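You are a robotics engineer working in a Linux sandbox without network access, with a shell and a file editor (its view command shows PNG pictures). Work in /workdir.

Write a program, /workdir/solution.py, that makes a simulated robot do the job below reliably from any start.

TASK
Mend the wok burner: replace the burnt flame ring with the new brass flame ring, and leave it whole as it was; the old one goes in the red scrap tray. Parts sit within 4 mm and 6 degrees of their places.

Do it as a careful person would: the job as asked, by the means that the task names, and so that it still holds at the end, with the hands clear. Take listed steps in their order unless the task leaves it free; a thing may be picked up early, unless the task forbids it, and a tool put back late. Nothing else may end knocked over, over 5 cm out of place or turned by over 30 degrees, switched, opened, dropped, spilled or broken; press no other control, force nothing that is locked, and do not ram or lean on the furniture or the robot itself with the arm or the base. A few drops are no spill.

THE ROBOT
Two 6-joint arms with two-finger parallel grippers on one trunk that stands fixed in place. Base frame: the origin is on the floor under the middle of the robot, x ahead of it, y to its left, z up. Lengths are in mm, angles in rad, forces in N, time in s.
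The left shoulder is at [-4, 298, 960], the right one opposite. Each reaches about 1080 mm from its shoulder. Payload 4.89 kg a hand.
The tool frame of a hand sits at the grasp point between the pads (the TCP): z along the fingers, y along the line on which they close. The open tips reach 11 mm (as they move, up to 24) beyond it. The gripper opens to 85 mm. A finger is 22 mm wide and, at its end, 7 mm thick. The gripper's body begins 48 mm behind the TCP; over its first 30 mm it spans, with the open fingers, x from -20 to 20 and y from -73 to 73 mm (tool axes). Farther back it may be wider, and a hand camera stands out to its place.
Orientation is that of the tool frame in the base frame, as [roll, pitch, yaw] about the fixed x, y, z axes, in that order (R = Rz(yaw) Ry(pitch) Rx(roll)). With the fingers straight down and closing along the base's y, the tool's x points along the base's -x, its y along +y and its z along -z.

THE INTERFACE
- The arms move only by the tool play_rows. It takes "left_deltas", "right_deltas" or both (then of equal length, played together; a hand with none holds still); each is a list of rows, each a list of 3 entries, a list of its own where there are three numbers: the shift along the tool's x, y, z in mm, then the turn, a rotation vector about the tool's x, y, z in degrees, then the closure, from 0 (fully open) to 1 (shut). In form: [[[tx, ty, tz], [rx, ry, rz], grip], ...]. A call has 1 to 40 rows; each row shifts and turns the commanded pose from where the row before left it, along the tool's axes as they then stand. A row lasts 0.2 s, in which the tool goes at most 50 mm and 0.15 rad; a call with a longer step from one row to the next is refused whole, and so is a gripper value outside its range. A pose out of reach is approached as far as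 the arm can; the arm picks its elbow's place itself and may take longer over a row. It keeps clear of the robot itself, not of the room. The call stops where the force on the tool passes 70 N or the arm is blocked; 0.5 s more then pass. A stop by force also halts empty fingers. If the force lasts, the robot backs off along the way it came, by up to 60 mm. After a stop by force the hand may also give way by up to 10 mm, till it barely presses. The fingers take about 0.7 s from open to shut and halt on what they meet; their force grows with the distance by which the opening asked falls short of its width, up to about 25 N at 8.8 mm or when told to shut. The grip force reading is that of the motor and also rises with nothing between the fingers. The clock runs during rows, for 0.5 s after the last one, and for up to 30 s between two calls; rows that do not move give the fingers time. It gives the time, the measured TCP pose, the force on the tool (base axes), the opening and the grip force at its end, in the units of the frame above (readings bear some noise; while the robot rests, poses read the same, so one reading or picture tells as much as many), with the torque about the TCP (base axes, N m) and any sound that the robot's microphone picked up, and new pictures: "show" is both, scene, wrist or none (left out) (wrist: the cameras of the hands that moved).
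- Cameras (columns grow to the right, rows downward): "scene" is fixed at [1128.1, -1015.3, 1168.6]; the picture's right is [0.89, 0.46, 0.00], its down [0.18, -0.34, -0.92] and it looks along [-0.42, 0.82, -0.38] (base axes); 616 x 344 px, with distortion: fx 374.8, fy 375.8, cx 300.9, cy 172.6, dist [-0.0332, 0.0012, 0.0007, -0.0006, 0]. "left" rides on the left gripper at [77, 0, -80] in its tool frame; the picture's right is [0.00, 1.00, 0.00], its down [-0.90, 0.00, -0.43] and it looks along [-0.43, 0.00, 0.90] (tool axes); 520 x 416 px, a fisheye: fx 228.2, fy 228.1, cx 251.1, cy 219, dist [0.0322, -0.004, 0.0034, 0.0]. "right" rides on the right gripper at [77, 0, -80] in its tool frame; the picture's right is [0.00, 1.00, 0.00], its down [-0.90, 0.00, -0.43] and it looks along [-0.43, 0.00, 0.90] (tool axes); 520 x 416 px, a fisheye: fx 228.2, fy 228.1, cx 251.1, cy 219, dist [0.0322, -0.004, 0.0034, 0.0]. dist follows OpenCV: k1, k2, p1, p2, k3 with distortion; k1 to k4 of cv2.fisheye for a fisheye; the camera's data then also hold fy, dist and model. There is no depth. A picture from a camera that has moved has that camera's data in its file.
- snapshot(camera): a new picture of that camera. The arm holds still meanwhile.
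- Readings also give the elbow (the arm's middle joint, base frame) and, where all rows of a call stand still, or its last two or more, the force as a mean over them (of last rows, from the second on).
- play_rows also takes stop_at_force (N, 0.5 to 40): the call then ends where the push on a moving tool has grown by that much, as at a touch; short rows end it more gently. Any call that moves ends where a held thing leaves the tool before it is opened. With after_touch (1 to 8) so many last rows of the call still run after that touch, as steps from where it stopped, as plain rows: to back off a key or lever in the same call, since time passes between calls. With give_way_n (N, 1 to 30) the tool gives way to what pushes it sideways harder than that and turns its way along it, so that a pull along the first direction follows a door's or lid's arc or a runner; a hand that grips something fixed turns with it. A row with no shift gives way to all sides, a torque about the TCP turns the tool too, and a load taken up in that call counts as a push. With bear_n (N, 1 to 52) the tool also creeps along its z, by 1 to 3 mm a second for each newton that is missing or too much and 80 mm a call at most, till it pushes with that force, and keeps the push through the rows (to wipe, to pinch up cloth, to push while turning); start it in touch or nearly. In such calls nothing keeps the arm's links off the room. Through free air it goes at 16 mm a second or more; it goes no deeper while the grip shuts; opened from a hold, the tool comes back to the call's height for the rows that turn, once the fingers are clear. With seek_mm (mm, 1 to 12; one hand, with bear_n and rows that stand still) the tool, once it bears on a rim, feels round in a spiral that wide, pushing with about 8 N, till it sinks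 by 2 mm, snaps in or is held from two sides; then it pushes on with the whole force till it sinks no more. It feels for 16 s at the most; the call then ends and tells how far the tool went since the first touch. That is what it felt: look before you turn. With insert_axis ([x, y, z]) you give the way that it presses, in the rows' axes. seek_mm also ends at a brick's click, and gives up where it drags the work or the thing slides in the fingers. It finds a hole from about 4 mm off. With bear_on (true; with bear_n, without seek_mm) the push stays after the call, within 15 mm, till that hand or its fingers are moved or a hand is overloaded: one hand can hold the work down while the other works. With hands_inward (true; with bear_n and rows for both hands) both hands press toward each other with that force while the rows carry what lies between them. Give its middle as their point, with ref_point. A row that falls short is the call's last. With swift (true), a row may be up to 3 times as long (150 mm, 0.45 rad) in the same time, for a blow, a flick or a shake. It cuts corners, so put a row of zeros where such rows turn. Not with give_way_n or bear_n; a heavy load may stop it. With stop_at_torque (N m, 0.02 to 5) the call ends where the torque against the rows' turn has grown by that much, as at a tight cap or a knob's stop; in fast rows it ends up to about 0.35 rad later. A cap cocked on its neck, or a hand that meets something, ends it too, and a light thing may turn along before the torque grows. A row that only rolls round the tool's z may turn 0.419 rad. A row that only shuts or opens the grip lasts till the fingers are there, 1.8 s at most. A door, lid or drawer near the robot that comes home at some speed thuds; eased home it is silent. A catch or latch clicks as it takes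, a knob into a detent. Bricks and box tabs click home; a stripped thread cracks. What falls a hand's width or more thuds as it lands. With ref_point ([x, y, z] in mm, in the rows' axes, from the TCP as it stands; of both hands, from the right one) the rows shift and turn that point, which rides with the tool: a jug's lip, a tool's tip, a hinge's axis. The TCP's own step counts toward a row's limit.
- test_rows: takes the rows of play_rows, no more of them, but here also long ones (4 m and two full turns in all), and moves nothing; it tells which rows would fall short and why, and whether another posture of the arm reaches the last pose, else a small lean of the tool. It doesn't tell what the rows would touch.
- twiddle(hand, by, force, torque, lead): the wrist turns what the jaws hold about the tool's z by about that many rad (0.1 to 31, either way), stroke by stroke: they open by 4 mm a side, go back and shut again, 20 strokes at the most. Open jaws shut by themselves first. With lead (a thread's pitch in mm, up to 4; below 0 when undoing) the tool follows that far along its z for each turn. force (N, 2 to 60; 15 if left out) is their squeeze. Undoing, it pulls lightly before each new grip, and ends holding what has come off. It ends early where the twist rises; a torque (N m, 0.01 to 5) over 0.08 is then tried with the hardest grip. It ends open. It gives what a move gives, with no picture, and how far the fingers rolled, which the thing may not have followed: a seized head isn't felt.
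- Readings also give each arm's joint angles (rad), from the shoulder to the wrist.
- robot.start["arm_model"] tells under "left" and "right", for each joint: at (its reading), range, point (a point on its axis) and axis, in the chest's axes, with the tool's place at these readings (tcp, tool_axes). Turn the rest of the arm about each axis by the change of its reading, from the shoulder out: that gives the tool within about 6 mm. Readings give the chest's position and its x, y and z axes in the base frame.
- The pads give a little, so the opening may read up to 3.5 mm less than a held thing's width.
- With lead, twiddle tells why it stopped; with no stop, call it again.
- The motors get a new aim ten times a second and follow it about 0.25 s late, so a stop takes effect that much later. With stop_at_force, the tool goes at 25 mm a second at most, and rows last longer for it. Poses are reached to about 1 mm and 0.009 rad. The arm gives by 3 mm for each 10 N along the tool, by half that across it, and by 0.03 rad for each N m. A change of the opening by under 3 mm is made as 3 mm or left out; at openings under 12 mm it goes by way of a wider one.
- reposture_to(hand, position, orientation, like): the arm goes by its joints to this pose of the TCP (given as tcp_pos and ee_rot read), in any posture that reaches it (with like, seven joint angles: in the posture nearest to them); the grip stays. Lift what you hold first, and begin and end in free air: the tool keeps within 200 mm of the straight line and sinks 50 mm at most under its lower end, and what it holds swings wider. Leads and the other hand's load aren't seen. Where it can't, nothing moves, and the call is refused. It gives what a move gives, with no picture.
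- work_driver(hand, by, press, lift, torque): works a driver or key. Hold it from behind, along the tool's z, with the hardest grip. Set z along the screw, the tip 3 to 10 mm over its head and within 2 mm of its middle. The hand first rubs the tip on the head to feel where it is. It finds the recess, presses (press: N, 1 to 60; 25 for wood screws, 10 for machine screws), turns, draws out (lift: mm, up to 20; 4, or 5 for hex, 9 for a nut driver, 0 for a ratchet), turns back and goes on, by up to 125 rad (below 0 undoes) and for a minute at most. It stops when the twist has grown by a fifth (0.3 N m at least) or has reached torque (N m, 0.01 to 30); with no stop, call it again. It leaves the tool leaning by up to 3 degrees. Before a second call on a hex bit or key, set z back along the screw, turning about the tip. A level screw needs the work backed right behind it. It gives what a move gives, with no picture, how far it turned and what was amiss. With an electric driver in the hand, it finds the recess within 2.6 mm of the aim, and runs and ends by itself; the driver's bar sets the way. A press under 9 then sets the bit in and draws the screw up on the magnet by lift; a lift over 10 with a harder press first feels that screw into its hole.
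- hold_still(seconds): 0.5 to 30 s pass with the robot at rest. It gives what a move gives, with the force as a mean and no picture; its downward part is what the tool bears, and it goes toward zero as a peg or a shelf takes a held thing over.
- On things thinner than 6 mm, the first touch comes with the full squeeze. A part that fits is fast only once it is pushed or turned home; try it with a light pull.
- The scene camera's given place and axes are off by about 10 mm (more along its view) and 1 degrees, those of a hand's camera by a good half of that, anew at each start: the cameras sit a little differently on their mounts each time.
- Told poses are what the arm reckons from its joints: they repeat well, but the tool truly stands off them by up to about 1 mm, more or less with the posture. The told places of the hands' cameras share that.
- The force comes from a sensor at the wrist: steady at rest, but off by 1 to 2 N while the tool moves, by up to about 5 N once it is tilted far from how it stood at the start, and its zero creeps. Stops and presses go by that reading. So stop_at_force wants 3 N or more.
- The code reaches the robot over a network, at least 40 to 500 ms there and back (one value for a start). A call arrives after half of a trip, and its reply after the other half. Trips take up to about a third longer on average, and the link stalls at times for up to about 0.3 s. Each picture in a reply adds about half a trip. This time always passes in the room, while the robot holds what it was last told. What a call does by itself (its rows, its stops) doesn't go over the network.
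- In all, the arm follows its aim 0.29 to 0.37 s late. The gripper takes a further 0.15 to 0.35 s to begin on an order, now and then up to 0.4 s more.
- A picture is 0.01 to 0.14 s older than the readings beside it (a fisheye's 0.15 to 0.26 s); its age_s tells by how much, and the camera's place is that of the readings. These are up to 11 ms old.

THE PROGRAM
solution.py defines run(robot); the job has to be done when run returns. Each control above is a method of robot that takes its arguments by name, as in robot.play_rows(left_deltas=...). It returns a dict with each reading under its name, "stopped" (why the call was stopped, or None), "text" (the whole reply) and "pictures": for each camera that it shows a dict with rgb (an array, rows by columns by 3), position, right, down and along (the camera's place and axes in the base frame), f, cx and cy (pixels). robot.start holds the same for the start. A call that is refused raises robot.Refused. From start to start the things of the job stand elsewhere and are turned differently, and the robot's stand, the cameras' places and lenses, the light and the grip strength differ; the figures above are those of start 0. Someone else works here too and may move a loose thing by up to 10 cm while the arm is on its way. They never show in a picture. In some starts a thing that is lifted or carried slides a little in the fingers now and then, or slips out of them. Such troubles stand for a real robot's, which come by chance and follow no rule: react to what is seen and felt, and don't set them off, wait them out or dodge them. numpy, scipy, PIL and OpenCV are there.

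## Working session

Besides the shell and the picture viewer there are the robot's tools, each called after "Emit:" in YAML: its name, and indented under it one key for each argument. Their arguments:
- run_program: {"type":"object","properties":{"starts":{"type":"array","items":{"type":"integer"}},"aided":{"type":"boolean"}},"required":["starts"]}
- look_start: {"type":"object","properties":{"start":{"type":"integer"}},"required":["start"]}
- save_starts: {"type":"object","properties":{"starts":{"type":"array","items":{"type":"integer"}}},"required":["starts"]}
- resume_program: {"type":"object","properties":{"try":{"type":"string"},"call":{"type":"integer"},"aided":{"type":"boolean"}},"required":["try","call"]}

Start 0 reads:
time_s: 0.0
left_tcp_pos: [470.8, 54.6, 1109.1]
left_ee_rot: [-3.141, 0.0, -3.141]
left_contact_force: [0.0, 0.0, 0.0]
left_ft_torque: [0.0, 0.0, 0.0]
left_width: 85.3
left_finger_force: 0.1
left_joint angles: [0.482, 0.099, 0.0, 1.552, 1.651, 1.571, 0.48]
left_elbow: [93.8, 393.9, 1383.0]
right_tcp_pos: [468.7, -377.7, 1076.8]
right_ee_rot: [-3.142, 0.0, 3.142]
right_contact_force: [0.0, 0.0, 0.0]
right_ft_torque: [0.0, 0.0, 0.0]
right_width: 85.3
right_finger_force: 0.1
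right_joint angles: [-0.229, -0.237, 0.0, 1.946, 1.71, 1.571, -0.229]
right_elbow: [-36.1, -391.1, 1373.0]
chest position: [0.0, 0.1, 960.1]
chest axes: [[1.0, -0.0002, 0.0], [0.0002, 1.0, 0.0], [0.0, 0.0, 1.0]]
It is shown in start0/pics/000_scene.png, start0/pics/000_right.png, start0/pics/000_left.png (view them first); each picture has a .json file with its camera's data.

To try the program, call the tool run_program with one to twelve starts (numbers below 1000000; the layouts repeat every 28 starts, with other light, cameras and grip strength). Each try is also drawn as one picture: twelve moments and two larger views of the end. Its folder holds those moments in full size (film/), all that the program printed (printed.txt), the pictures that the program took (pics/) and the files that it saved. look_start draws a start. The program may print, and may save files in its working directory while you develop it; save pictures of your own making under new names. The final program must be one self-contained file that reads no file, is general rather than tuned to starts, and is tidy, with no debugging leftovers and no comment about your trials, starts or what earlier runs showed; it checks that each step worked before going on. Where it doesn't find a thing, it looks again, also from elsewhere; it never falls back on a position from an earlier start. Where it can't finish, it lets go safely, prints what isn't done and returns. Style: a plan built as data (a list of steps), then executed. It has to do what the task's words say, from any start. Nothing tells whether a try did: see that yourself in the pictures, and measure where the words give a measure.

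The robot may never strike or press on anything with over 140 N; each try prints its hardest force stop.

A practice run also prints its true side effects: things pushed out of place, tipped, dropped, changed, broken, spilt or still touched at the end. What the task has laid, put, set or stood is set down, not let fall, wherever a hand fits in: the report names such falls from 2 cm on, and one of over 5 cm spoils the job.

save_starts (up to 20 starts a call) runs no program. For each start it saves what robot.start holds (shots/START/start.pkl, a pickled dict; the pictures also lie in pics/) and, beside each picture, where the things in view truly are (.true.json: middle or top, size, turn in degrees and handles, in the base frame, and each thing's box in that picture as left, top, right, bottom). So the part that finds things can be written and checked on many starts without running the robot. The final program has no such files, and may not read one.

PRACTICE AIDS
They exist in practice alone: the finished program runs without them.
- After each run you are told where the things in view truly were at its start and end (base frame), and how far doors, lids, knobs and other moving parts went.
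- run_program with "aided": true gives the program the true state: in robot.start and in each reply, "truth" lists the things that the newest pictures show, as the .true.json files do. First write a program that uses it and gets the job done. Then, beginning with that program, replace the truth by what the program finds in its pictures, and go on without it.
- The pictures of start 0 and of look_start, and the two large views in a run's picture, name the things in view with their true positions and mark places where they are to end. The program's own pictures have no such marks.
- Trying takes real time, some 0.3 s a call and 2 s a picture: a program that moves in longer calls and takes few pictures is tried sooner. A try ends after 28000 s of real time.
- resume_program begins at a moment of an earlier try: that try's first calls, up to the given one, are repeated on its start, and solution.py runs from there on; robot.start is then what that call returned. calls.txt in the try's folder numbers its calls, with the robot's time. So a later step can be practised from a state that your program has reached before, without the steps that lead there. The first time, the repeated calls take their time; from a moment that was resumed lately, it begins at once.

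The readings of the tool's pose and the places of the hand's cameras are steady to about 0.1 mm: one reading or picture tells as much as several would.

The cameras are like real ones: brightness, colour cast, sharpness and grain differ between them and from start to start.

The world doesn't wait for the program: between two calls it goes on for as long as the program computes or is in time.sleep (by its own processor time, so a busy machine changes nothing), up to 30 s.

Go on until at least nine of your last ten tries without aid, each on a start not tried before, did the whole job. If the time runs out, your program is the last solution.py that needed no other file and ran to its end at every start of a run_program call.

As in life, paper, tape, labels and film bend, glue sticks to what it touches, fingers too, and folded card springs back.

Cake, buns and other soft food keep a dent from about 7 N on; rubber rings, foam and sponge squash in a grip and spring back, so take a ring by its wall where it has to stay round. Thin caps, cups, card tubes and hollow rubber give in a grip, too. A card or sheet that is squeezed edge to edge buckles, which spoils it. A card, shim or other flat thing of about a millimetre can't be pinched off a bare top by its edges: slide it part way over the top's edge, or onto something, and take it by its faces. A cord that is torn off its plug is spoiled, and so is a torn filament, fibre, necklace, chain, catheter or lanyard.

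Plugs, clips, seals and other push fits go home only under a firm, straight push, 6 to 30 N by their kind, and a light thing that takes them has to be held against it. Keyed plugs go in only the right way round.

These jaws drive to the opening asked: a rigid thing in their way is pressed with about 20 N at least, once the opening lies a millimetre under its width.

```bash
cd /workdir; ls -laR . | head -50; cat start0/pics/*.json
```

```text
.:
total 16
drwxr-xr-x  4 agent agent 4096 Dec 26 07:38 .
drwxr-xr-x 22 root  root  4096 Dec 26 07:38 ..
drwxr-xr-x  2 agent agent 4096 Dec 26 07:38 pics
drwxr-xr-x  3 agent agent 4096 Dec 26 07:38 start0

./pics:
total 8
drwxr-xr-x 2 agent agent 4096 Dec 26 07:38 .
drwxr-xr-x 4 agent agent 4096 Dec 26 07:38 ..

./start0:
total 12
drwxr-xr-x 3 agent agent 4096 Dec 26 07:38 .
drwxr-xr-x 4 agent agent 4096 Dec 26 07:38 ..
drwxr-xr-x 2 agent agent 4096 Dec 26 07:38 pics

./start0/pics:
total 904
drwxr-xr-x 2 agent agent   4096 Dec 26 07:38 .
drwxr-xr-x 3 agent agent   4096 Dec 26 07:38 ..
-rw-r--r-- 1 agent agent    265 Jan  1  1970 000_left.json
-rw-r--r-- 1 agent agent 302102 Jan  1  1970 000_left.png
-rw-r--r-- 1 agent agent    268 Jan  1  1970 000_right.json
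-rw-r--r-- 1 agent agent 299048 Jan  1  1970 000_right.png
-rw-r--r-- 1 agent agent    277 Jan  1  1970 000_scene.json
-rw-r--r-- 1 agent agent 295196 Jan  1  1970 000_scene.png
{"position": [393.7, 53.9, 1188.9], "right": [0.0001, 1.0, -0.0002], "down": [0.9026, 0.0001, 0.4304], "along": [0.4304, -0.0002, -0.9026], "f": 228.2, "cx": 251.1, "cy": 219.0, "fy": 228.1, "dist": [0.0322, -0.004, 0.0034, 0.0], "model": "fisheye", "age_s": 0.198}{"position": [392.0, -377.9, 1157.3], "right": [-0.0005, 1.0, -0.0004], "down": [0.9029, 0.0007, 0.4298], "along": [0.4298, -0.0002, -0.9029], "f": 228.2, "cx": 251.1, "cy": 219.0, "fy": 228.1, "dist": [0.0322, -0.004, 0.0034, 0.0], "model": "fisheye", "age_s": 0.182}{"position": [1128.1, -1015.3, 1168.6], "right": [0.8891, 0.4577, 0.0], "down": [0.1752, -0.3403, -0.9239], "along": [-0.4229, 0.8214, -0.3827], "f": 374.8, "cx": 300.9, "cy": 172.6, "fy": 375.8, "dist": [-0.0332, 0.0012, 0.0007, -0.0006, 0], "model": "radial", "age_s": 0.119}
```

View /workdir/start0/pics/000_scene.png

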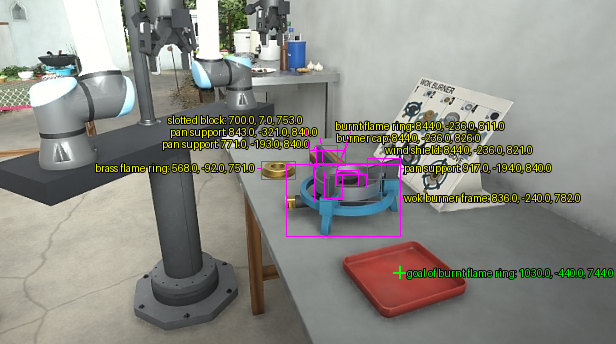

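View /workdir/start0/pics/000_right.png

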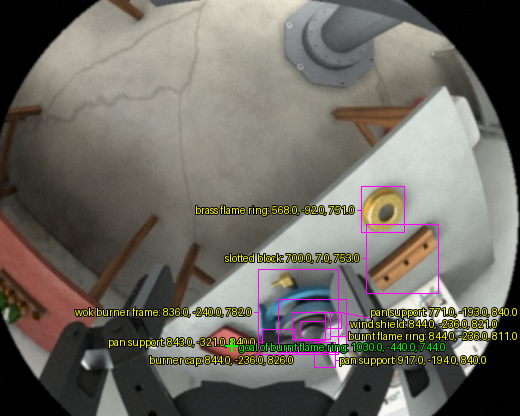

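View /workdir/start0/pics/000_left.png

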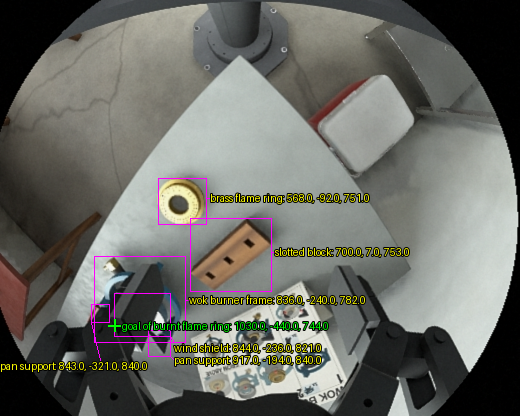

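Emit:
save_starts:
  starts: [0,1,2,3,4,5,6,7,8,9,10,11,12,13,14,15,16,17,18,19]

```text
shots/0: start.pkl, pics/000_scene.true.json, pics/000_right.true.json, pics/000_left.true.json
shots/1: start.pkl, pics/000_scene.true.json, pics/000_right.true.json, pics/000_left.true.json
shots/2: start.pkl, pics/000_scene.true.json, pics/000_right.true.json, pics/000_left.true.json
shots/3: start.pkl, pics/000_scene.true.json, pics/000_right.true.json, pics/000_left.true.json
shots/4: start.pkl, pics/000_scene.true.json, pics/000_right.true.json, pics/000_left.true.json
shots/5: start.pkl, pics/000_scene.true.json, pics/000_right.true.json, pics/000_left.true.json
shots/6: start.pkl, pics/000_scene.true.json, pics/000_right.true.json, pics/000_left.true.json
shots/7: start.pkl, pics/000_scene.true.json, pics/000_right.true.json, pics/000_left.true.json
shots/8: start.pkl, pics/000_scene.true.json, pics/000_right.true.json, pics/000_left.true.json
shots/9: start.pkl, pics/000_scene.true.json, pics/000_right.true.json, pics/000_left.true.json
shots/10: start.pkl, pics/000_scene.true.json, pics/000_right.true.json, pics/000_left.true.json
shots/11: start.pkl, pics/000_scene.true.json, pics/000_right.true.json, pics/000_left.true.json
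shots/12: start.pkl, pics/000_scene.true.json, pics/000_right.true.json, pics/000_left.true.json
shots/13: start.pkl, pics/000_scene.true.json, pics/000_right.true.json, pics/000_left.true.json
shots/14: start.pkl, pics/000_scene.true.json, pics/000_right.true.json, pics/000_left.true.json
shots/15: start.pkl, pics/000_scene.true.json, pics/000_right.true.json, pics/000_left.true.json
shots/16: start.pkl, pics/000_scene.true.json, pics/000_right.true.json, pics/000_left.true.json
shots/17: start.pkl, pics/000_scene.true.json, pics/000_right.true.json, pics/000_left.true.json
shots/18: start.pkl, pics/000_scene.true.json, pics/000_right.true.json, pics/000_left.true.json
shots/19: start.pkl, pics/000_scene.true.json, pics/000_right.true.json, pics/000_left.true.json
```

Emit:
look_start:
  start: 1

```text
time_s: 0.0
left_tcp_pos: [526.6, 532.2, 1106.5]
left_ee_rot: [-3.14, -0.002, -3.14]
left_contact_force: [0.0, 0.0, 0.0]
left_ft_torque: [0.0, 0.0, 0.0]
left_width: 85.2
left_finger_force: 0.1
left_joint angles: [-0.518, -0.068, 0.0, 1.728, 1.658, 1.571, -0.517]
left_elbow: [38.0, 400.0, 1384.2]
right_tcp_pos: [560.3, -4.7, 1089.8]
right_ee_rot: [3.14, 0.0, -3.141]
right_contact_force: [0.0, 0.0, 0.0]
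right_ft_torque: [0.0, 0.0, 0.0]
right_width: 85.2
right_finger_force: 0.0
right_joint angles: [0.485, 0.347, 0.0, 1.295, 1.642, 1.569, 0.485]
right_elbow: [184.9, -346.1, 1359.8]
chest position: [-0.1, 0.0, 960.1]
chest axes: [[1.0, 0.0004, 0.0], [-0.0004, 1.0, 0.0], [0.0, 0.0, 1.0]]
pictures: runs/002_start1/pics/000_scene.png, runs/002_start1/pics/000_right.png, runs/002_start1/pics/000_left.png
```

```bash
cd /workdir; nproc; free -g; python3 -c "import cv2, numpy, scipy, PIL; print(cv2.__version__, numpy.__version__, scipy.__version__, PIL.__version__)"; python3 --version; pip list 2>/dev/null
```

```text
2
               total        used        free      shared  buff/cache   available
Mem:               3           0           3           0           0           3
Swap:              0           0           0
4.12.0 2.3.5 1.16.1 12.3.0
Python 3.13.15
```

```bash
cd /workdir; ls shots/0 shots/0/pics; cat shots/0/pics/000_scene.true.json; echo; python3 -c "
import pickle
d=pickle.load(open('shots/0/start.pkl','rb'))
for k,v in d.items():
    if k=='pictures':
        for c,p in v.items(): print(c,{a:(b if a!='rgb' else b.shape) for a,b in p.items()})
    else: print(k,repr(v))
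"
```

```text
shots/0:
pics
start.pkl

shots/0/pics:
000_left.json
000_left.png
000_left.true.json
000_right.json
000_right.png
000_right.true.json
000_scene.json
000_scene.png
000_scene.true.json
{"time_s": 0.0, "things": [{"name": "wok burner frame", "centre": [836.0, -240.0, 782.0], "size": [231.0, 274.0, 85.0], "yaw": -60.0, "tilt": 0, "foot_top_z": [740.0, 825.0], "box": [286, 164, 400, 236]}, {"name": "wind shield", "centre": [844.0, -236.0, 821.0], "size": [154.0, 154.0, 30.0], "yaw": -60.0, "tilt": 0, "foot_top_z": [806.0, 836.0], "box": [314, 163, 381, 201]}, {"name": "brass flame ring", "centre": [568.0, -92.0, 751.0], "size": [102.0, 102.0, 22.0], "yaw": 34.0, "tilt": 0, "foot_top_z": [740.0, 762.0], "box": [261, 161, 295, 179]}, {"name": "burner cap", "centre": [844.0, -236.0, 826.0], "size": [52.0, 52.0, 26.0], "yaw": -60.0, "tilt": 0, "foot_top_z": [813.0, 839.0], "box": [336, 170, 358, 185]}, {"name": "pan support", "centre": [917.0, -194.0, 840.0], "size": [73.0, 12.0, 70.0], "yaw": 30.0, "tilt": 0, "foot_top_z": [805.0, 875.0], "box": [367, 158, 400, 179]}, {"name": "pan support", "centre": [771.0, -193.0, 840.0], "size": [73.0, 12.0, 70.0], "yaw": 150.0, "tilt": 0, "foot_top_z": [805.0, 875.0], "box": [316, 145, 337, 167]}, {"name": "pan support", "centre": [843.0, -321.0, 840.0], "size": [73.0, 12.0, 70.0], "yaw": -90.0, "tilt": 0, "foot_top_z": [805.0, 875.0], "box": [324, 175, 342, 198]}, {"name": "burnt flame ring", "centre": [844.0, -236.0, 811.0], "size": [102.0, 102.0, 22.0], "yaw": -60.0, "tilt": 0, "foot_top_z": [800.0, 822.0], "box": [335, 174, 366, 187]}, {"name": "red scrap tray", "top": [1030.0, -440.0, 744.0], "size": [140.0, 160.0], "yaw": -41.0}, {"name": "slotted block", "centre": [700.0, 7.0, 753.0], "size": [190.0, 75.0, 27.0], "yaw":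 -45.0, "tilt": 0, "foot_top_z": [740.0, 767.0], "box": [309, 150, 345, 165]}]}
stopped None
text 'time_s: 0.0\nleft_tcp_pos: [470.8, 54.6, 1109.1]\nleft_ee_rot: [-3.141, 0.0, -3.141]\nleft_contact_force: [0.0, 0.0, 0.0]\nleft_ft_torque: [0.0, 0.0, 0.0]\nleft_width: 85.3\nleft_finger_force: 0.1\nleft_joint angles: [0.482, 0.099, 0.0, 1.552, 1.651, 1.571, 0.48]\nleft_elbow: [93.8, 393.9, 1383.0]\nright_tcp_pos: [468.7, -377.7, 1076.8]\nright_ee_rot: [-3.142, 0.0, 3.142]\nright_contact_force: [0.0, 0.0, 0.0]\nright_ft_torque: [0.0, 0.0, 0.0]\nright_width: 85.3\nright_finger_force: 0.1\nright_joint angles: [-0.229, -0.237, 0.0, 1.946, 1.71, 1.571, -0.229]\nright_elbow: [-36.1, -391.1, 1373.0]\nchest position: [0.0, 0.1, 960.1]\nchest axes: [[1.0, -0.0002, 0.0], [0.0002, 1.0, 0.0], [0.0, 0.0, 1.0]]'
time_s 0.0
left_tcp_pos [470.8, 54.6, 1109.1]
left_ee_rot [-3.141, 0.0, -3.141]
left_contact_force [0.0, 0.0, 0.0]
left_ft_torque [0.0, 0.0, 0.0]
left_width 85.3
left_finger_force 0.1
left_joint angles [0.482, 0.099, 0.0, 1.552, 1.651, 1.571, 0.48]
left_elbow [93.8, 393.9, 1383.0]
right_tcp_pos [468.7, -377.7, 1076.8]
right_ee_rot [-3.142, 0.0, 3.142]
right_contact_force [0.0, 0.0, 0.0]
right_ft_torque [0.0, 0.0, 0.0]
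right_width 85.3
right_finger_force 0.1
right_joint angles [-0.229, -0.237, 0.0, 1.946, 1.71, 1.571, -0.229]
right_elbow [-36.1, -391.1, 1373.0]
chest position [0.0, 0.1, 960.1]
chest axes [[1.0, -0.0002, 0.0], [0.0002, 1.0, 0.0], [0.0, 0.0, 1.0]]
scene {'position': array([ 1128.1, -1015.3,  1168.6]), 'right': array([0.8891, 0.4577, 0.    ]), 'down': array([ 0.1752, -0.3403, -0.9239]), 'along': array([-0.4229,  0.8214, -0.3827]), 'f': 374.8, 'cx': 300.9, 'cy': 172.6, 'fy': 375.8, 'dist': array([-0.0332,  0.0012,  0.0007, -0.0006,  0.    ]), 'model': 'radial', 'age_s': 0.119, 'rgb': (344, 616, 3)}
right {'position': array([ 392. , -377.9, 1157.3]), 'right': array([-5.e-04,  1.e+00, -4.e-04]), 'down': array([9.029e-01, 7.000e-04, 4.298e-01]), 'along': array([ 4.298e-01, -2.000e-04, -9.029e-01]), 'f': 228.2, 'cx': 251.1, 'cy': 219.0, 'fy': 228.1, 'dist': array([ 0.0322, -0.004 ,  0.0034,  0.    ]), 'model': 'fisheye', 'age_s': 0.182, 'rgb': (416, 520, 3)}
left {'position': array([ 393.7,   53.9, 1188.9]), 'right': array([ 1.e-04,  1.e+00, -2.e-04]), 'down': array([9.026e-01, 1.000e-04, 4.304e-01]), 'along': array([ 4.304e-01, -2.000e-04, -9.026e-01]), 'f': 228.2, 'cx': 251.1, 'cy': 219.0, 'fy': 228.1, 'dist': array([ 0.0322, -0.004 ,  0.0034,  0.    ]), 'model': 'fisheye', 'age_s': 0.198, 'rgb': (416, 520, 3)}
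arm_model {'left': {'at': [0.48101, 0.10001, 0.0, 1.55125, 1.65143, 1.57115, 0.48049], 'range': [[-2.96706, 2.96706], [-1.65806, 1.95477], [0.0, 0.0], [0.03491, 2.86234], [-1.15192, 4.76475], [-2.96706, 2.96706], [-3.05433, 3.05433]], 'point': [[60.0, 420.0, 0.0], [-3.9, 297.7, 0.0], [-3.9, 297.7, 0.0], [94.4, 394.2, 422.9], [440.8, 213.4, 391.4], [382.0, 100.8, 391.4], [470.7, 54.5, 291.4]], 'axis': [[0.0, 0.0, -1.0], [0.4627, 0.8865, 0.0], [0.0, 0.0, 0.0], [0.4627, 0.8865, 0.0], [-0.4627, -0.8865, 0.0], [0.8865, -0.4627, 0.0002], [-0.0004, -0.0003, 1.0]], 'slides': [False, False, False, False, False, False, False], 'tcp': [470.7, 54.6, 149.3], 'tool_axes': [[-1.0, 0.0006, -0.0004], [0.0006, 1.0, 0.0003], [0.0004, 0.0003, -1.0]]}, 'right': {'at': [-0.22881, -0.23667, 0.0, 1.94639, 1.70955, 1.5708, -0.22864], 'range': [[-2.96706, 2.96706], [-1.65806, 1.95477], [0.0, 0.0], [0.03491, 2.86234], [-1.15192, 4.76475], [-2.96706, 2.96706], [-3.05433, 3.05433]], 'point': [[60.0, -420.0, 0.0], [91.3, -285.6, 0.0], [91.3, -285.6, 0.0], [-35.5, -390.6, 413.1], [342.6, -478.6, 358.9], [371.4, -355.0, 358.9], [468.8, -377.6, 258.9]], 'axis': [[0.0, 0.0, 1.0], [0.2269, 0.9739, 0.0], [0.0, 0.0, 0.0], [0.2269, 0.9739, 0.0], [-0.2269, -0.9739, 0.0], [-0.9739, 0.2269, 0.0001], [-0.0001, 0.0, -1.0]], 'slides': [False, False, False, False, False, False, False], 'tcp': [468.8, -377.6, 116.8], 'tool_axes': [[-1.0, 0.0002, 0.0001], [0.0002, 1.0, 0.0], [-0.0001, 0.0, -1.0]]}}
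```

View /workdir/runs/002_start1/pics/000_scene.png

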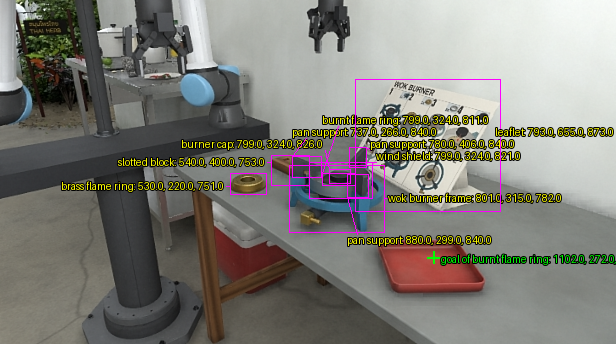

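Emit:
save_starts:
  starts: [20,21,22,23,24,25,26,27]

```text
shots/20: start.pkl, pics/000_scene.true.json, pics/000_right.true.json, pics/000_left.true.json
shots/21: start.pkl, pics/000_scene.true.json, pics/000_right.true.json, pics/000_left.true.json
shots/22: start.pkl, pics/000_scene.true.json, pics/000_right.true.json, pics/000_left.true.json
shots/23: start.pkl, pics/000_scene.true.json, pics/000_right.true.json, pics/000_left.true.json
shots/24: start.pkl, pics/000_scene.true.json, pics/000_right.true.json, pics/000_left.true.json
shots/25: start.pkl, pics/000_scene.true.json, pics/000_right.true.json, pics/000_left.true.json
shots/26: start.pkl, pics/000_scene.true.json, pics/000_right.true.json, pics/000_left.true.json
shots/27: start.pkl, pics/000_scene.true.json, pics/000_right.true.json, pics/000_left.true.json
```

```bash
cd /workdir; mkdir -p tools tmp; cat > tools/lay.py <<'E'
import json,glob,pickle,numpy as np
for s in range(28):
    T={}
    for c in ['scene','left','right']:
        for t in json.load(open(f'shots/{s}/pics/000_{c}.true.json'))['things']:
            k=(t['name'],tuple(t.get('centre',t.get('top'))))
            T[k]=t
    d=pickle.load(open(f'shots/{s}/start.pkl','rb'))
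    print('==',s,'L',d['left_tcp_pos'],'R',d['right_tcp_pos'],'cam',d['pictures']['scene']['position'],d['pictures']['scene']['rgb'].shape,d['pictures']['left']['rgb'].shape, d['pictures']['left']['f'])
    print('   '+' | '.join(f"{k[0]} {[int(x) for x in k[1]]} {t['yaw']:.0f}"+(f" {t['size']}" if s<2 else '') for k,t in sorted(T.items()) if k[0] not in('burner cap','wok burner frame') or s<2))
E
python3 tools/lay.py
```

```text
== 0 L [470.8, 54.6, 1109.1] R [468.7, -377.7, 1076.8] cam [ 1128.1 -1015.3  1168.6] (344, 616, 3) (416, 520, 3) 228.2
   brass flame ring [568, -92, 751] 34 [102.0, 102.0, 22.0] | burner cap [844, -236, 826] -60 [52.0, 52.0, 26.0] | burnt flame ring [844, -236, 811] -60 [102.0, 102.0, 22.0] | pan support [771, -193, 840] 150 [73.0, 12.0, 70.0] | pan support [843, -321, 840] -90 [73.0, 12.0, 70.0] | pan support [917, -194, 840] 30 [73.0, 12.0, 70.0] | red scrap tray [1030, -440, 744] -41 [140.0, 160.0] | slotted block [700, 7, 753] -45 [190.0, 75.0, 27.0] | wind shield [844, -236, 821] -60 [154.0, 154.0, 30.0] | wok burner frame [836, -240, 782] -60 [231.0, 274.0, 85.0]
== 1 L [526.6, 532.2, 1106.5] R [560.3, -4.7, 1089.8] cam [1455.3 -341.9 1180.6] (344, 616, 3) (416, 520, 3) 228.2
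   brass flame ring [530, 220, 751] 142 [102.0, 102.0, 22.0] | burner cap [799, 324, 826] 13 [52.0, 52.0, 26.0] | burnt flame ring [799, 324, 811] 13 [102.0, 102.0, 22.0] | leaflet [793, 655, 873] -14 [420.0, 193.0, 265.0] | pan support [737, 266, 840] -137 [73.0, 12.0, 70.0] | pan support [780, 406, 840] 103 [73.0, 12.0, 70.0] | pan support [880, 299, 840] -17 [73.0, 12.0, 70.0] | red scrap tray [1102, 272, 744] -38 [140.0, 160.0] | slotted block [540, 400, 753] 0 [190.0, 75.0, 27.0] | wind shield [799, 324, 821] 13 [154.0, 154.0, 30.0] | wok burner frame [801, 315, 782] 13 [231.0, 274.0, 85.0]
== 2 L [554.3, 82.2, 1118.3] R [520.9, -409.4, 1075.0] cam [ 1300.1 -1300.   1356.7] (344, 616, 3) (416, 520, 3) 228.2
   brass flame ring [617, -133, 751] 160 | burnt flame ring [863, -223, 811] -34 | pan support [779, -217, 840] 176 | pan support [900, -299, 840] -64 | pan support [911, -154, 840] 56 | red scrap tray [1041, -444, 744] -26 | slotted block [700, 7, 753] -45 | wind shield [863, -223, 821] -34
== 3 L [450.5, 462.7, 1121.5] R [602.7, -55.0, 1041.2] cam [1871.7 -193.6 1437.7] (344, 616, 3) (416, 520, 3) 228.2
   brass flame ring [506, 175, 751] -119 | burnt flame ring [799, 251, 811] 13 | pan support [737, 194, 840] -137 | pan support [781, 333, 840] 103 | pan support [880, 226, 840] -17 | red scrap tray [1100, 292, 744] -10 | slotted block [540, 350, 753] 0 | wind shield [799, 251, 821] 13
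== 4 L [505.3, 501.4, 1089.2] R [608.4, -70.3, 1025.5] cam [1651.5   61.8 1288.5] (344, 616, 3) (416, 520, 3) 228.2
   brass flame ring [555, 260, 751] 22 | burnt flame ring [810, 334, 811] 11 | pan support [746, 278, 840] -139 | pan support [793, 416, 840] 101 | pan support [890, 307, 840] -19 | red scrap tray [1098, 266, 744] -24 | slotted block [540, 400, 753] 0 | wind shield [810, 334, 821] 11
== 5 L [561.0, -11.6, 1090.2] R [418.7, -544.1, 1107.8] cam [  947.3 -1215.9  1205.5] (344, 616, 3) (416, 520, 3) 228.2
   brass flame ring [490, -271, 751] 133 | burnt flame ring [764, -354, 811] -35 | pan support [680, -347, 840] 175 | pan support [801, -430, 840] -65 | pan support [812, -285, 840] 55 | red scrap tray [963, -601, 744] -42 | slotted block [629, -134, 753] -45 | wind shield [764, -354, 821] -35
== 6 L [560.6, 5.1, 1033.9] R [484.0, -479.7, 1108.3] cam [  998.8 -1900.7  1430. ] (344, 616, 3) (416, 520, 3) 228.2
   brass flame ring [506, -227, 751] 176 | burnt flame ring [790, -334, 811] -47 | pan support [709, -310, 840] 163 | pan support [809, -417, 840] -77 | pan support [852, -277, 840] 43 | red scrap tray [968, -530, 744] -13 | slotted block [629, -134, 753] -45 | wind shield [790, -334, 821] -47
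== 7 L [556.9, -65.2, 1083.0] R [454.2, -442.3, 1063.7] cam [  747.6 -1558.7  1329.2] (344, 616, 3) (416, 520, 3) 228.2
   brass flame ring [498, -254, 751] 85 | burnt flame ring [774, -356, 811] -54 | pan support [696, -322, 840] 156 | pan support [783, -440, 840] -84 | pan support [842, -306, 840] 36 | red scrap tray [904, -607, 744] -29 | slotted block [629, -134, 753] -45 | wind shield [774, -356, 821] -54
== 8 L [558.0, -53.5, 1053.9] R [516.3, -606.5, 1049.2] cam [ 1065.  -1498.1  1338. ] (344, 616, 3) (416, 520, 3) 228.2
   brass flame ring [497, -233, 751] -127 | burnt flame ring [769, -327, 811] -40 | pan support [686, -312, 840] 170 | pan support [797, -407, 840] -70 | pan support [824, -263, 840] 50 | red scrap tray [939, -514, 744] -55 | slotted block [629, -134, 753] -45 | wind shield [769, -327, 821] -40
== 9 L [559.0, -38.0, 1077.0] R [506.6, -466.6, 1103.7] cam [  618.1 -1246.6  1091.4] (344, 616, 3) (416, 520, 3) 228.2
   brass flame ring [521, -254, 751] -133 | burnt flame ring [794, -333, 811] -48 | pan support [714, -307, 840] 162 | pan support [812, -416, 840] -78 | pan support [857, -276, 840] 42 | red scrap tray [889, -600, 744] -80 | slotted block [629, -134, 753] -45 | wind shield [794, -333, 821] -48
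== 10 L [559.0, 44.5, 1068.0] R [581.2, -403.9, 1070.7] cam [1135.6 -996.2 1282.4] (344, 616, 3) (416, 520, 3) 228.2
   brass flame ring [593, -84, 751] 169 | burnt flame ring [856, -227, 811] -59 | pan support [782, -186, 840] 151 | pan support [857, -312, 840] -89 | pan support [928, -184, 840] 31 | red scrap tray [1001, -483, 744] -34 | slotted block [700, 7, 753] -45 | wind shield [856, -227, 821] -59
== 11 L [632.0, 430.4, 1059.4] R [560.1, -22.1, 1066.9] cam [1586.1   55.4 1276.3] (344, 616, 3) (416, 520, 3) 228.2
   brass flame ring [580, 178, 751] 30 | burnt flame ring [801, 259, 811] -7 | leaflet [926, 553, 873] 10 | pan support [723, 225, 840] -157 | pan support [811, 342, 840] 83 | pan support [869, 208, 840] -37 | red scrap tray [1047, 198, 744] 6 | slotted block [540, 350, 753] 0 | wind shield [801, 259, 821] -7
== 12 L [560.0, -14.6, 1080.9] R [405.3, -446.1, 1083.5] cam [ -83.7  -82.6 1107.5] (344, 616, 3) (416, 520, 3) 228.2
   brass flame ring [518, -199, 751] 61 | burnt flame ring [775, -357, 811] -57 | pan support [700, -320, 840] 153 | pan support [781, -442, 840] -87 | pan support [846, -311, 840] 33 | red scrap tray [1009, -562, 744] -57 | slotted block [629, -134, 753] -45 | wind shield [775, -357, 821] -57
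== 13 L [560.1, -21.6, 1023.9] R [400.0, -443.4, 1030.3] cam [  953.1 -1182.8  1228.2] (344, 616, 3) (416, 520, 3) 228.2
   brass flame ring [497, -202, 751] 93 | burnt flame ring [780, -341, 811] -35 | pan support [696, -334, 840] 175 | pan support [816, -418, 840] -65 | pan support [828, -272, 840] 55 | red scrap tray [905, -618, 744] -58 | slotted block [629, -134, 753] -45 | wind shield [780, -341, 821] -35
== 14 L [554.9, -78.3, 1017.9] R [423.2, -527.7, 1080.6] cam [  853.1 -1213.4  1215.8] (344, 616, 3) (416, 520, 3) 228.2
   brass flame ring [541, -274, 751] -61 | burnt flame ring [778, -342, 811] -37 | pan support [694, -331, 840] 173 | pan support [810, -419, 840] -67 | pan support [829, -274, 840] 53 | red scrap tray [947, -578, 744] -12 | slotted block [629, -134, 753] -45 | wind shield [778, -342, 821] -37
== 15 L [466.1, 566.5, 1085.0] R [474.5, -1.7, 1110.1] cam [1663.  -577.  1174.7] (344, 616, 3) (416, 520, 3) 228.2
   brass flame ring [554, 258, 751] 9 | burnt flame ring [771, 366, 811] 11 | pan support [708, 310, 840] -139 | pan support [755, 449, 840] 101 | pan support [851, 338, 840] -19 | red scrap tray [1044, 328, 744] -6 | slotted block [490, 400, 753] 0 | wind shield [771, 366, 821] 11
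== 16 L [579.5, 540.2, 1079.8] R [560.1, -27.5, 1073.7] cam [1278.1 -374.6 1293.9] (344, 616, 3) (416, 520, 3) 228.2
   brass flame ring [451, 230, 751] -146 | burnt flame ring [789, 323, 811] -4 | leaflet [874, 641, 873] -18 | pan support [713, 286, 840] -154 | pan support [795, 408, 840] 86 | pan support [859, 276, 840] -34 | red scrap tray [1041, 272, 744] -11 | slotted block [490, 400, 753] 0 | wind shield [789, 323, 821] -4
== 17 L [557.1, 60.7, 1080.0] R [560.5, -501.4, 1083.3] cam [1278.  -946.9 1092.9] (344, 616, 3) (416, 520, 3) 228.2
   brass flame ring [635, -112, 751] -54 | burnt flame ring [816, -265, 811] -61 | pan support [743, -221, 840] 149 | pan support [815, -349, 840] -91 | pan support [890, -223, 840] 29 | red scrap tray [1064, -389, 744] -53 | slotted block [700, 7, 753] -45 | wind shield [816, -265, 821] -61
== 18 L [474.2, -1.5, 1104.1] R [431.8, -428.6, 1064.5] cam [   4.7   30.6 1262. ] (344, 616, 3) (416, 520, 3) 228.2
   brass flame ring [625, -161, 751] -110 | burnt flame ring [829, -259, 811] -47 | pan support [749, -234, 840] 163 | pan support [848, -342, 840] -77 | pan support [892, -202, 840] 43 | red scrap tray [1018, -412, 744] -69 | slotted block [700, 7, 753] -45 | wind shield [829, -259, 821] -47
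== 19 L [559.6, -34.5, 1037.7] R [482.9, -505.2, 1083.3] cam [  879.4 -1151.   1255. ] (344, 616, 3) (416, 520, 3) 228.2
   brass flame ring [558, -243, 751] -129 | burnt flame ring [820, -307, 811] -45 | pan support [738, -285, 840] 165 | pan support [842, -389, 840] -75 | pan support [879, -247, 840] 45 | red scrap tray [1001, -493, 744] -63 | slotted block [629, -64, 753] -45 | wind shield [820, -307, 821] -45
== 20 L [473.5, -8.0, 1117.5] R [430.5, -503.5, 1015.6] cam [  955.5 -1429.4  1421.4] (344, 616, 3) (416, 520, 3) 228.2
   brass flame ring [492, -201, 751] -146 | burnt flame ring [769, -341, 811] -37 | pan support [686, -331, 840] 173 | pan support [802, -419, 840] -67 | pan support [820, -274, 840] 53 | red scrap tray [911, -548, 744] -43 | slotted block [629, -134, 753] -45 | wind shield [769, -341, 821] -37
== 21 L [560.2, -14.5, 1069.6] R [405.2, -578.6, 1097.6] cam [ 1050.9 -1216.3  1171.7] (344, 616, 3) (416, 520, 3) 228.2
   brass flame ring [533, -259, 751] 145 | burnt flame ring [759, -378, 811] -43 | pan support [676, -359, 840] 167 | pan support [783, -459, 840] -73 | pan support [817, -316, 840] 47 | red scrap tray [970, -524, 744] -62 | slotted block [629, -134, 753] -45 | wind shield [759, -378, 821] -43
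== 22 L [429.4, 417.2, 1062.1] R [558.5, -45.0, 1086.4] cam [1324.2 -308.6 1289.8] (344, 616, 3) (416, 520, 3) 228.2
   brass flame ring [539, 244, 751] -67 | burnt flame ring [783, 363, 811] -3 | leaflet [674, 658, 873] -8 | pan support [708, 325, 840] -153 | pan support [788, 447, 840] 87 | pan support [854, 316, 840] -33 | red scrap tray [1024, 334, 744] -20 | slotted block [490, 400, 753] 0 | wind shield [783, 363, 821] -3
== 23 L [474.6, 15.9, 1106.3] R [564.4, -551.3, 1116.7] cam [ 1094.5 -1452.8  1360.6] (344, 616, 3) (416, 520, 3) 228.2
   brass flame ring [503, -238, 751] 73 | burnt flame ring [793, -338, 811] -31 | pan support [709, -337, 840] 179 | pan support [835, -411, 840] -61 | pan support [836, -265, 840] 59 | red scrap tray [993, -521, 744] -32 | slotted block [629, -134, 753] -45 | wind shield [793, -338, 821] -31
== 24 L [471.6, -47.0, 1125.4] R [482.5, -542.8, 1094.6] cam [  905.2 -1212.6  1154.2] (344, 616, 3) (416, 520, 3) 228.2
   brass flame ring [545, -265, 751] 177 | burnt flame ring [759, -373, 811] -52 | pan support [680, -342, 840] 158 | pan support [771, -457, 840] -82 | pan support [825, -321, 840] 38 | red scrap tray [943, -570, 744] -15 | slotted block [629, -134, 753] -45 | wind shield [759, -373, 821] -52
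== 25 L [558.9, -41.2, 1095.4] R [403.4, -502.2, 1050.6] cam [  887.3 -1237.9  1185.2] (344, 616, 3) (416, 520, 3) 228.2
   brass flame ring [502, -261, 751] 70 | burnt flame ring [774, -353, 811] -54 | pan support [697, -319, 840] 156 | pan support [783, -437, 840] -84 | pan support [842, -303, 840] 36 | red scrap tray [937, -584, 744] -69 | slotted block [629, -134, 753] -45 | wind shield [774, -353, 821] -54
== 26 L [550.1, 111.1, 1050.4] R [481.2, -438.4, 1022.7] cam [ -13.6  135.7 1139.9] (344, 616, 3) (416, 520, 3) 228.2
   brass flame ring [575, -117, 751] 44 | burnt flame ring [834, -238, 811] -34 | pan support [750, -231, 840] 176 | pan support [871, -314, 840] -64 | pan support [882, -168, 840] 56 | red scrap tray [1035, -456, 744] -29 | slotted block [700, 7, 753] -45 | wind shield [834, -238, 821] -34
== 27 L [560.2, 23.5, 1029.4] R [449.7, -582.0, 1050.9] cam [ 1101.1 -1177.9  1139.5] (344, 616, 3) (416, 520, 3) 228.2
   brass flame ring [488, -193, 751] -91 | burnt flame ring [802, -356, 811] -44 | pan support [720, -335, 840] 166 | pan support [825, -437, 840] -74 | pan support [861, -295, 840] 46 | red scrap tray [993, -566, 744] -62 | slotted block [629, -134, 753] -45 | wind shield [802, -356, 821] -44
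```

```bash
cd /workdir; cat > tools/mont.py <<'E'
import sys,cv2,numpy as np,pickle,json
def crop(s,cam,names,scale=4,pad=15):
    d=pickle.load(open(f'shots/{s}/start.pkl','rb'))
    im=d['pictures'][cam]['rgb']
    b=[t['box'] for t in json.load(open(f'shots/{s}/pics/000_{cam}.true.json'))['things'] if t['name'] in names and 'box' in t]
    if not b: return None
    b=np.array(b); x0,y0=np.maximum(b[:,:2].min(0)-pad,0); x1,y1=b[:,2:].max(0)+pad
    return cv2.resize(im[y0:y1,x0:x1,::-1],None,fx=scale,fy=scale,interpolation=cv2.INTER_CUBIC)
def mont(ims,cols):
    ims=[i for i in ims if i is not None]
    h=max(i.shape[0] for i in ims); w=max(i.shape[1] for i in ims)
    rows=(len(ims)+cols-1)//cols
    o=np.zeros((rows*h,cols*w,3),np.uint8)
    for k,i in enumerate(ims): o[k//cols*h:k//cols*h+i.shape[0],k%cols*w:k%cols*w+i.shape[1]]=i
    return o
E
python3 -c "
import sys; sys.path.insert(0,'tools')
from mont import *
cv2.imwrite('tmp/a.png',mont([crop(s,'scene',['leaflet','wok burner frame','brass flame ring'],4) for s in (1,)],1))
cv2.imwrite('tmp/b.png',mont([pickle.load(open(f'shots/{s}/start.pkl','rb'))['pictures']['scene']['rgb'][...,::-1] for s in (2,3,6,9,12,18,26,11,16)],3))
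"
```

```text
(no output)
```

View /workdir/tmp/a.png

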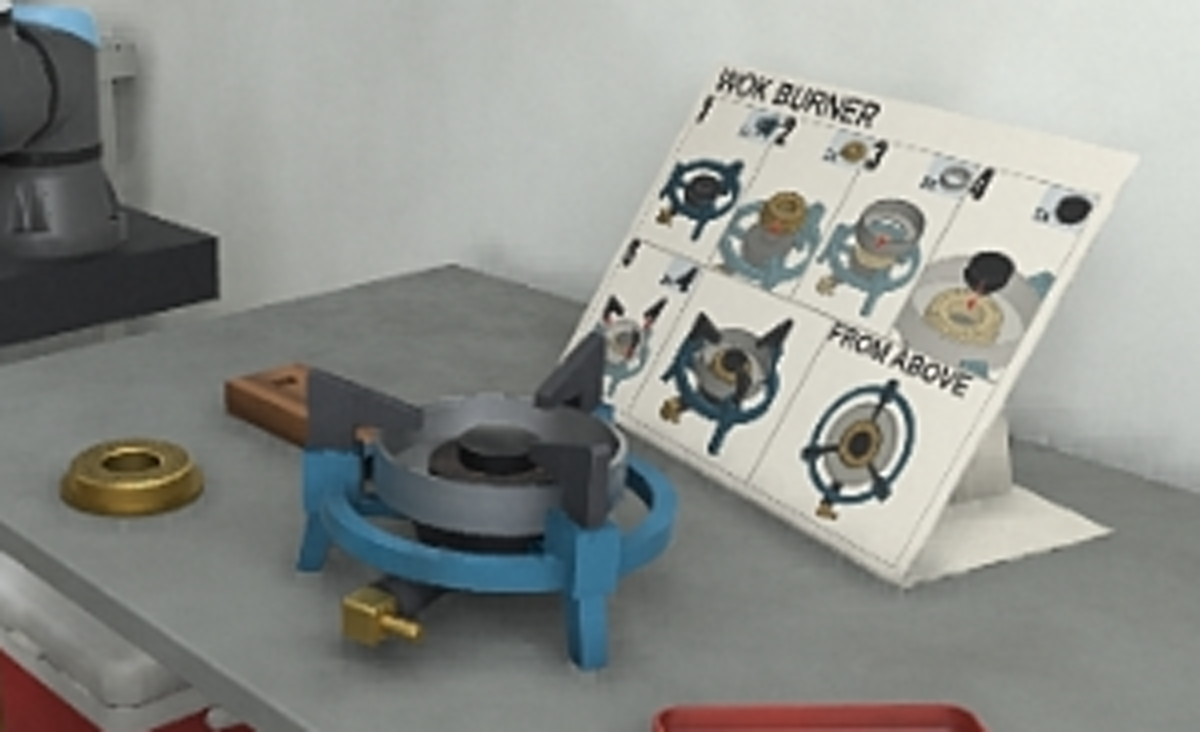

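View /workdir/tmp/b.png

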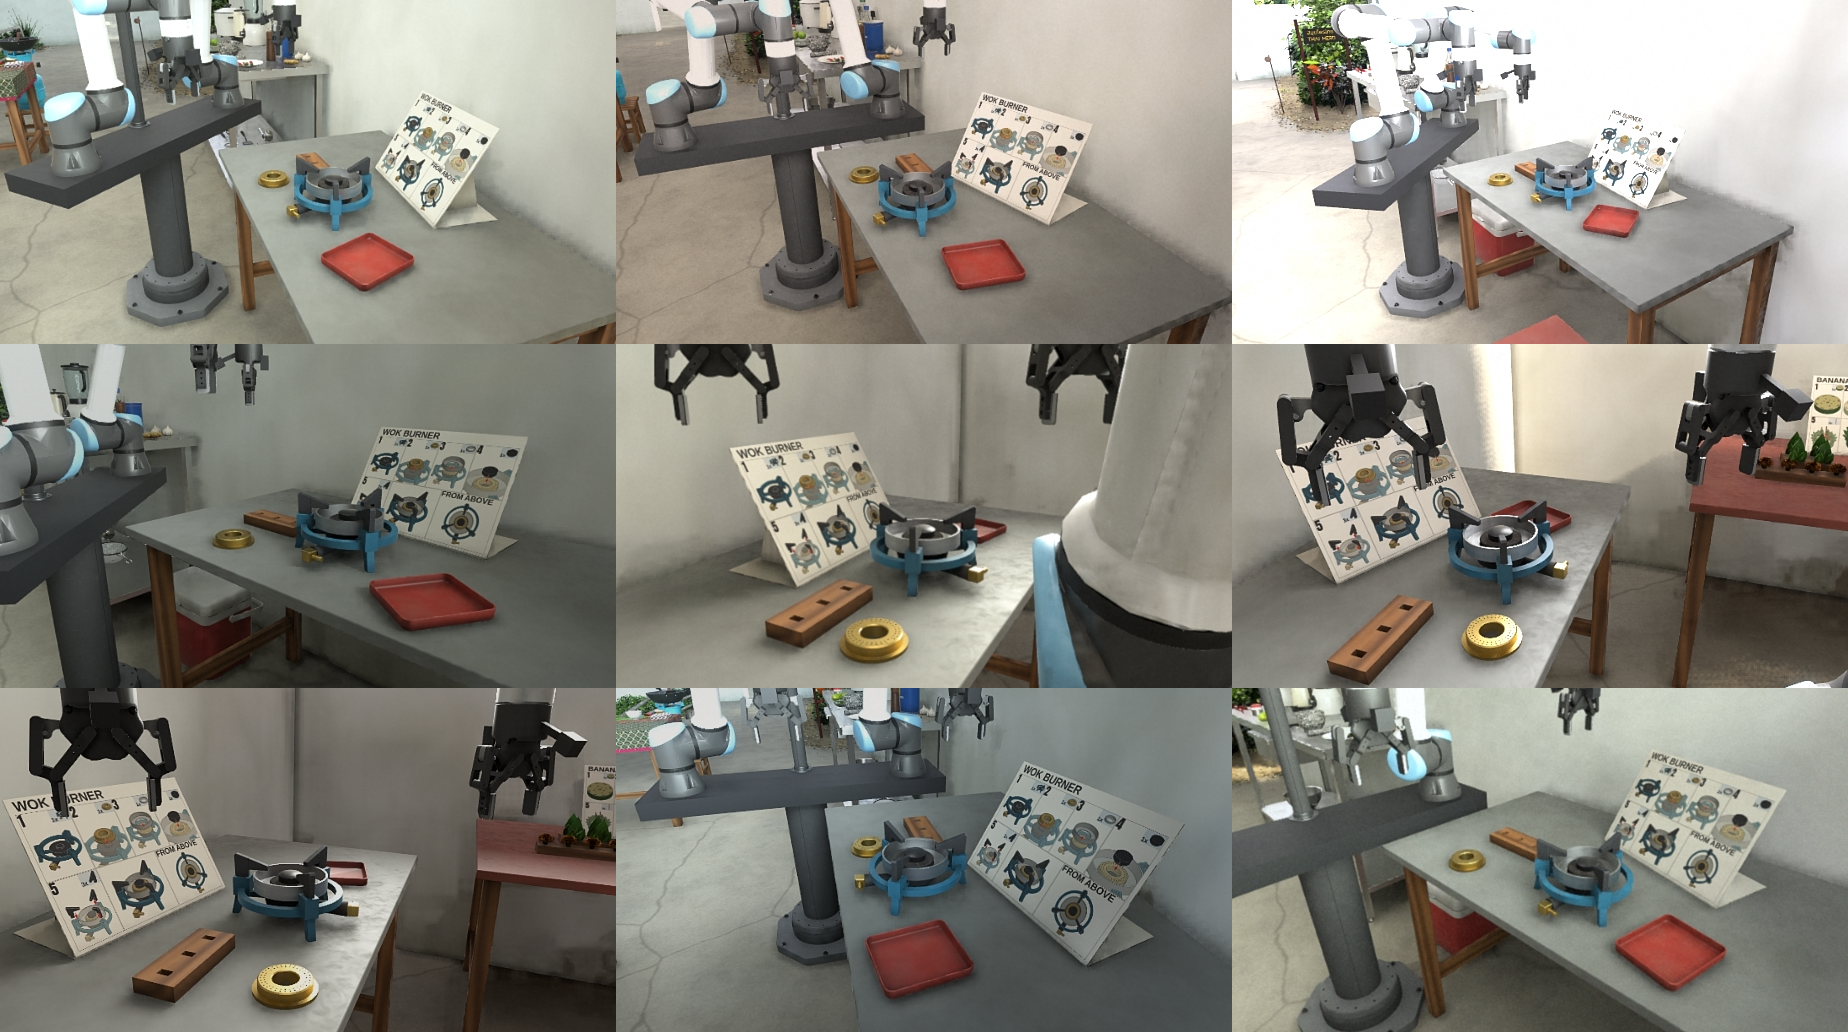

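```bash
cd /workdir; cat > tools/base.py <<'E'
import numpy as np, cv2, pickle, json
from scipy.spatial.transform import Rotation as Rot

def pose_of(r,h):
    return np.array(r[h+'_tcp_pos'],float), Rot.from_euler('xyz',r[h+'_ee_rot']).as_matrix()
def down(yaw,pitch=0.0,roll=0.0):
    # camera behind (towards -heading); pitch>0 swings the fingers toward the heading
    R=Rot.from_euler('z',yaw).as_matrix()@Rot.from_euler('y',-pitch).as_matrix()@Rot.from_euler('x',roll).as_matrix()
    return R@np.diag([-1.,1,-1])
class Arm:
    def __init__(s,robot,h):
        s.robot=robot; s.h=h; s.r=robot.start; s.g=0.0
    def pose(s): return pose_of(s.r,s.h)
    def rows(s,way,step=45,turn=0.14,g=None,start=None):
        p,R=start or s.pose(); out=[]
        g=s.g if g is None else g
        for q,Q in way:
            q=np.array(q,float); Q=R if Q is None else Q
            rv=Rot.from_matrix(R.T@Q).as_rotvec()
            n=max(1,int(np.ceil(max(np.linalg.norm(q-p)/step,np.linalg.norm(rv)/turn))))
            d=(q-p)/n; dR=Rot.from_rotvec(rv/n).as_matrix()
            for i in range(n):
                out.append([(R.T@d).tolist(),np.degrees(rv/n).tolist(),g]); R=R@dR
            p=q
        return out
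    def play(s,rows,**k):
        for i in range(0,len(rows),40):
            s.r=s.robot.play_rows(**{s.h+'_deltas':rows[i:i+40]},**k)
            if s.r['stopped']: print('STOP',s.r['stopped']); break
        return s.r
    def go(s,*way,step=45,**k):
        return s.play(s.rows(way,step),**k)
    def grip(s,g,**k):
        s.g=g; return s.play([[[0,0,0],[0,0,0],g]],**k)
    def snap(s,name=None,cam=None):
        r=s.robot.snapshot(camera=cam or s.h)
        p=r['pictures'][cam or s.h]
        if name: pickle.dump(dict(pic=p,r={k:v for k,v in s.r.items() if k!='pictures'},truth=r.get('truth')),open(name+'.pkl','wb'))
        return p
def things(r):
    t=r['truth']
    return t
E
cat tools/base.py > solution.py; cat >> solution.py <<'E'
def run(robot):
    print(robot.start['truth'])
    A=Arm(robot,'right')
    B=np.array([844,-236,0.]); 
    def view(name,target,dist,yaw,pitch):
        R=down(yaw,pitch)
        along=R@np.array([-0.43,0,0.90]); dn=R@np.array([-0.9,0,-0.43])
        d=along*np.cos(0.25)-dn*np.sin(0.25)
        cam=np.array(target)-d*dist
        p=cam-R@np.array([77,0,-80.])
        print(name,p)
        p0,_=A.pose()
        z=max(p0[2],p[2],980)
        A.go(([*p0[:2],z],None),([*p[:2],z],R),(p,R))
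        print(A.r['text']); 
        A.snap(name)
    view('top1',B+[0,0,820],260,0,0)
    print(A.robot.snapshot(camera='right').keys())
    view('top2',B+[0,0,820],180,0,0)
    view('top3',B+[0,0,820],180,0.5,0.4)
    view('top4',B+[0,0,820],210,0.5,0.8)
    view('top5',B+[0,0,820],180,-1.0,0.4)
    view('ring1',[568,-92,750],150,0,0)
    view('ring2',[568,-92,750],150,0,0.5)
    view('block',[700,7,760],170,0.78,0)
    view('leaf',[950,60,880],330,0.78,0.7)
    view('tray',[1030,-440,750],250,0,0.2)
E
```

```text
(no output)
```

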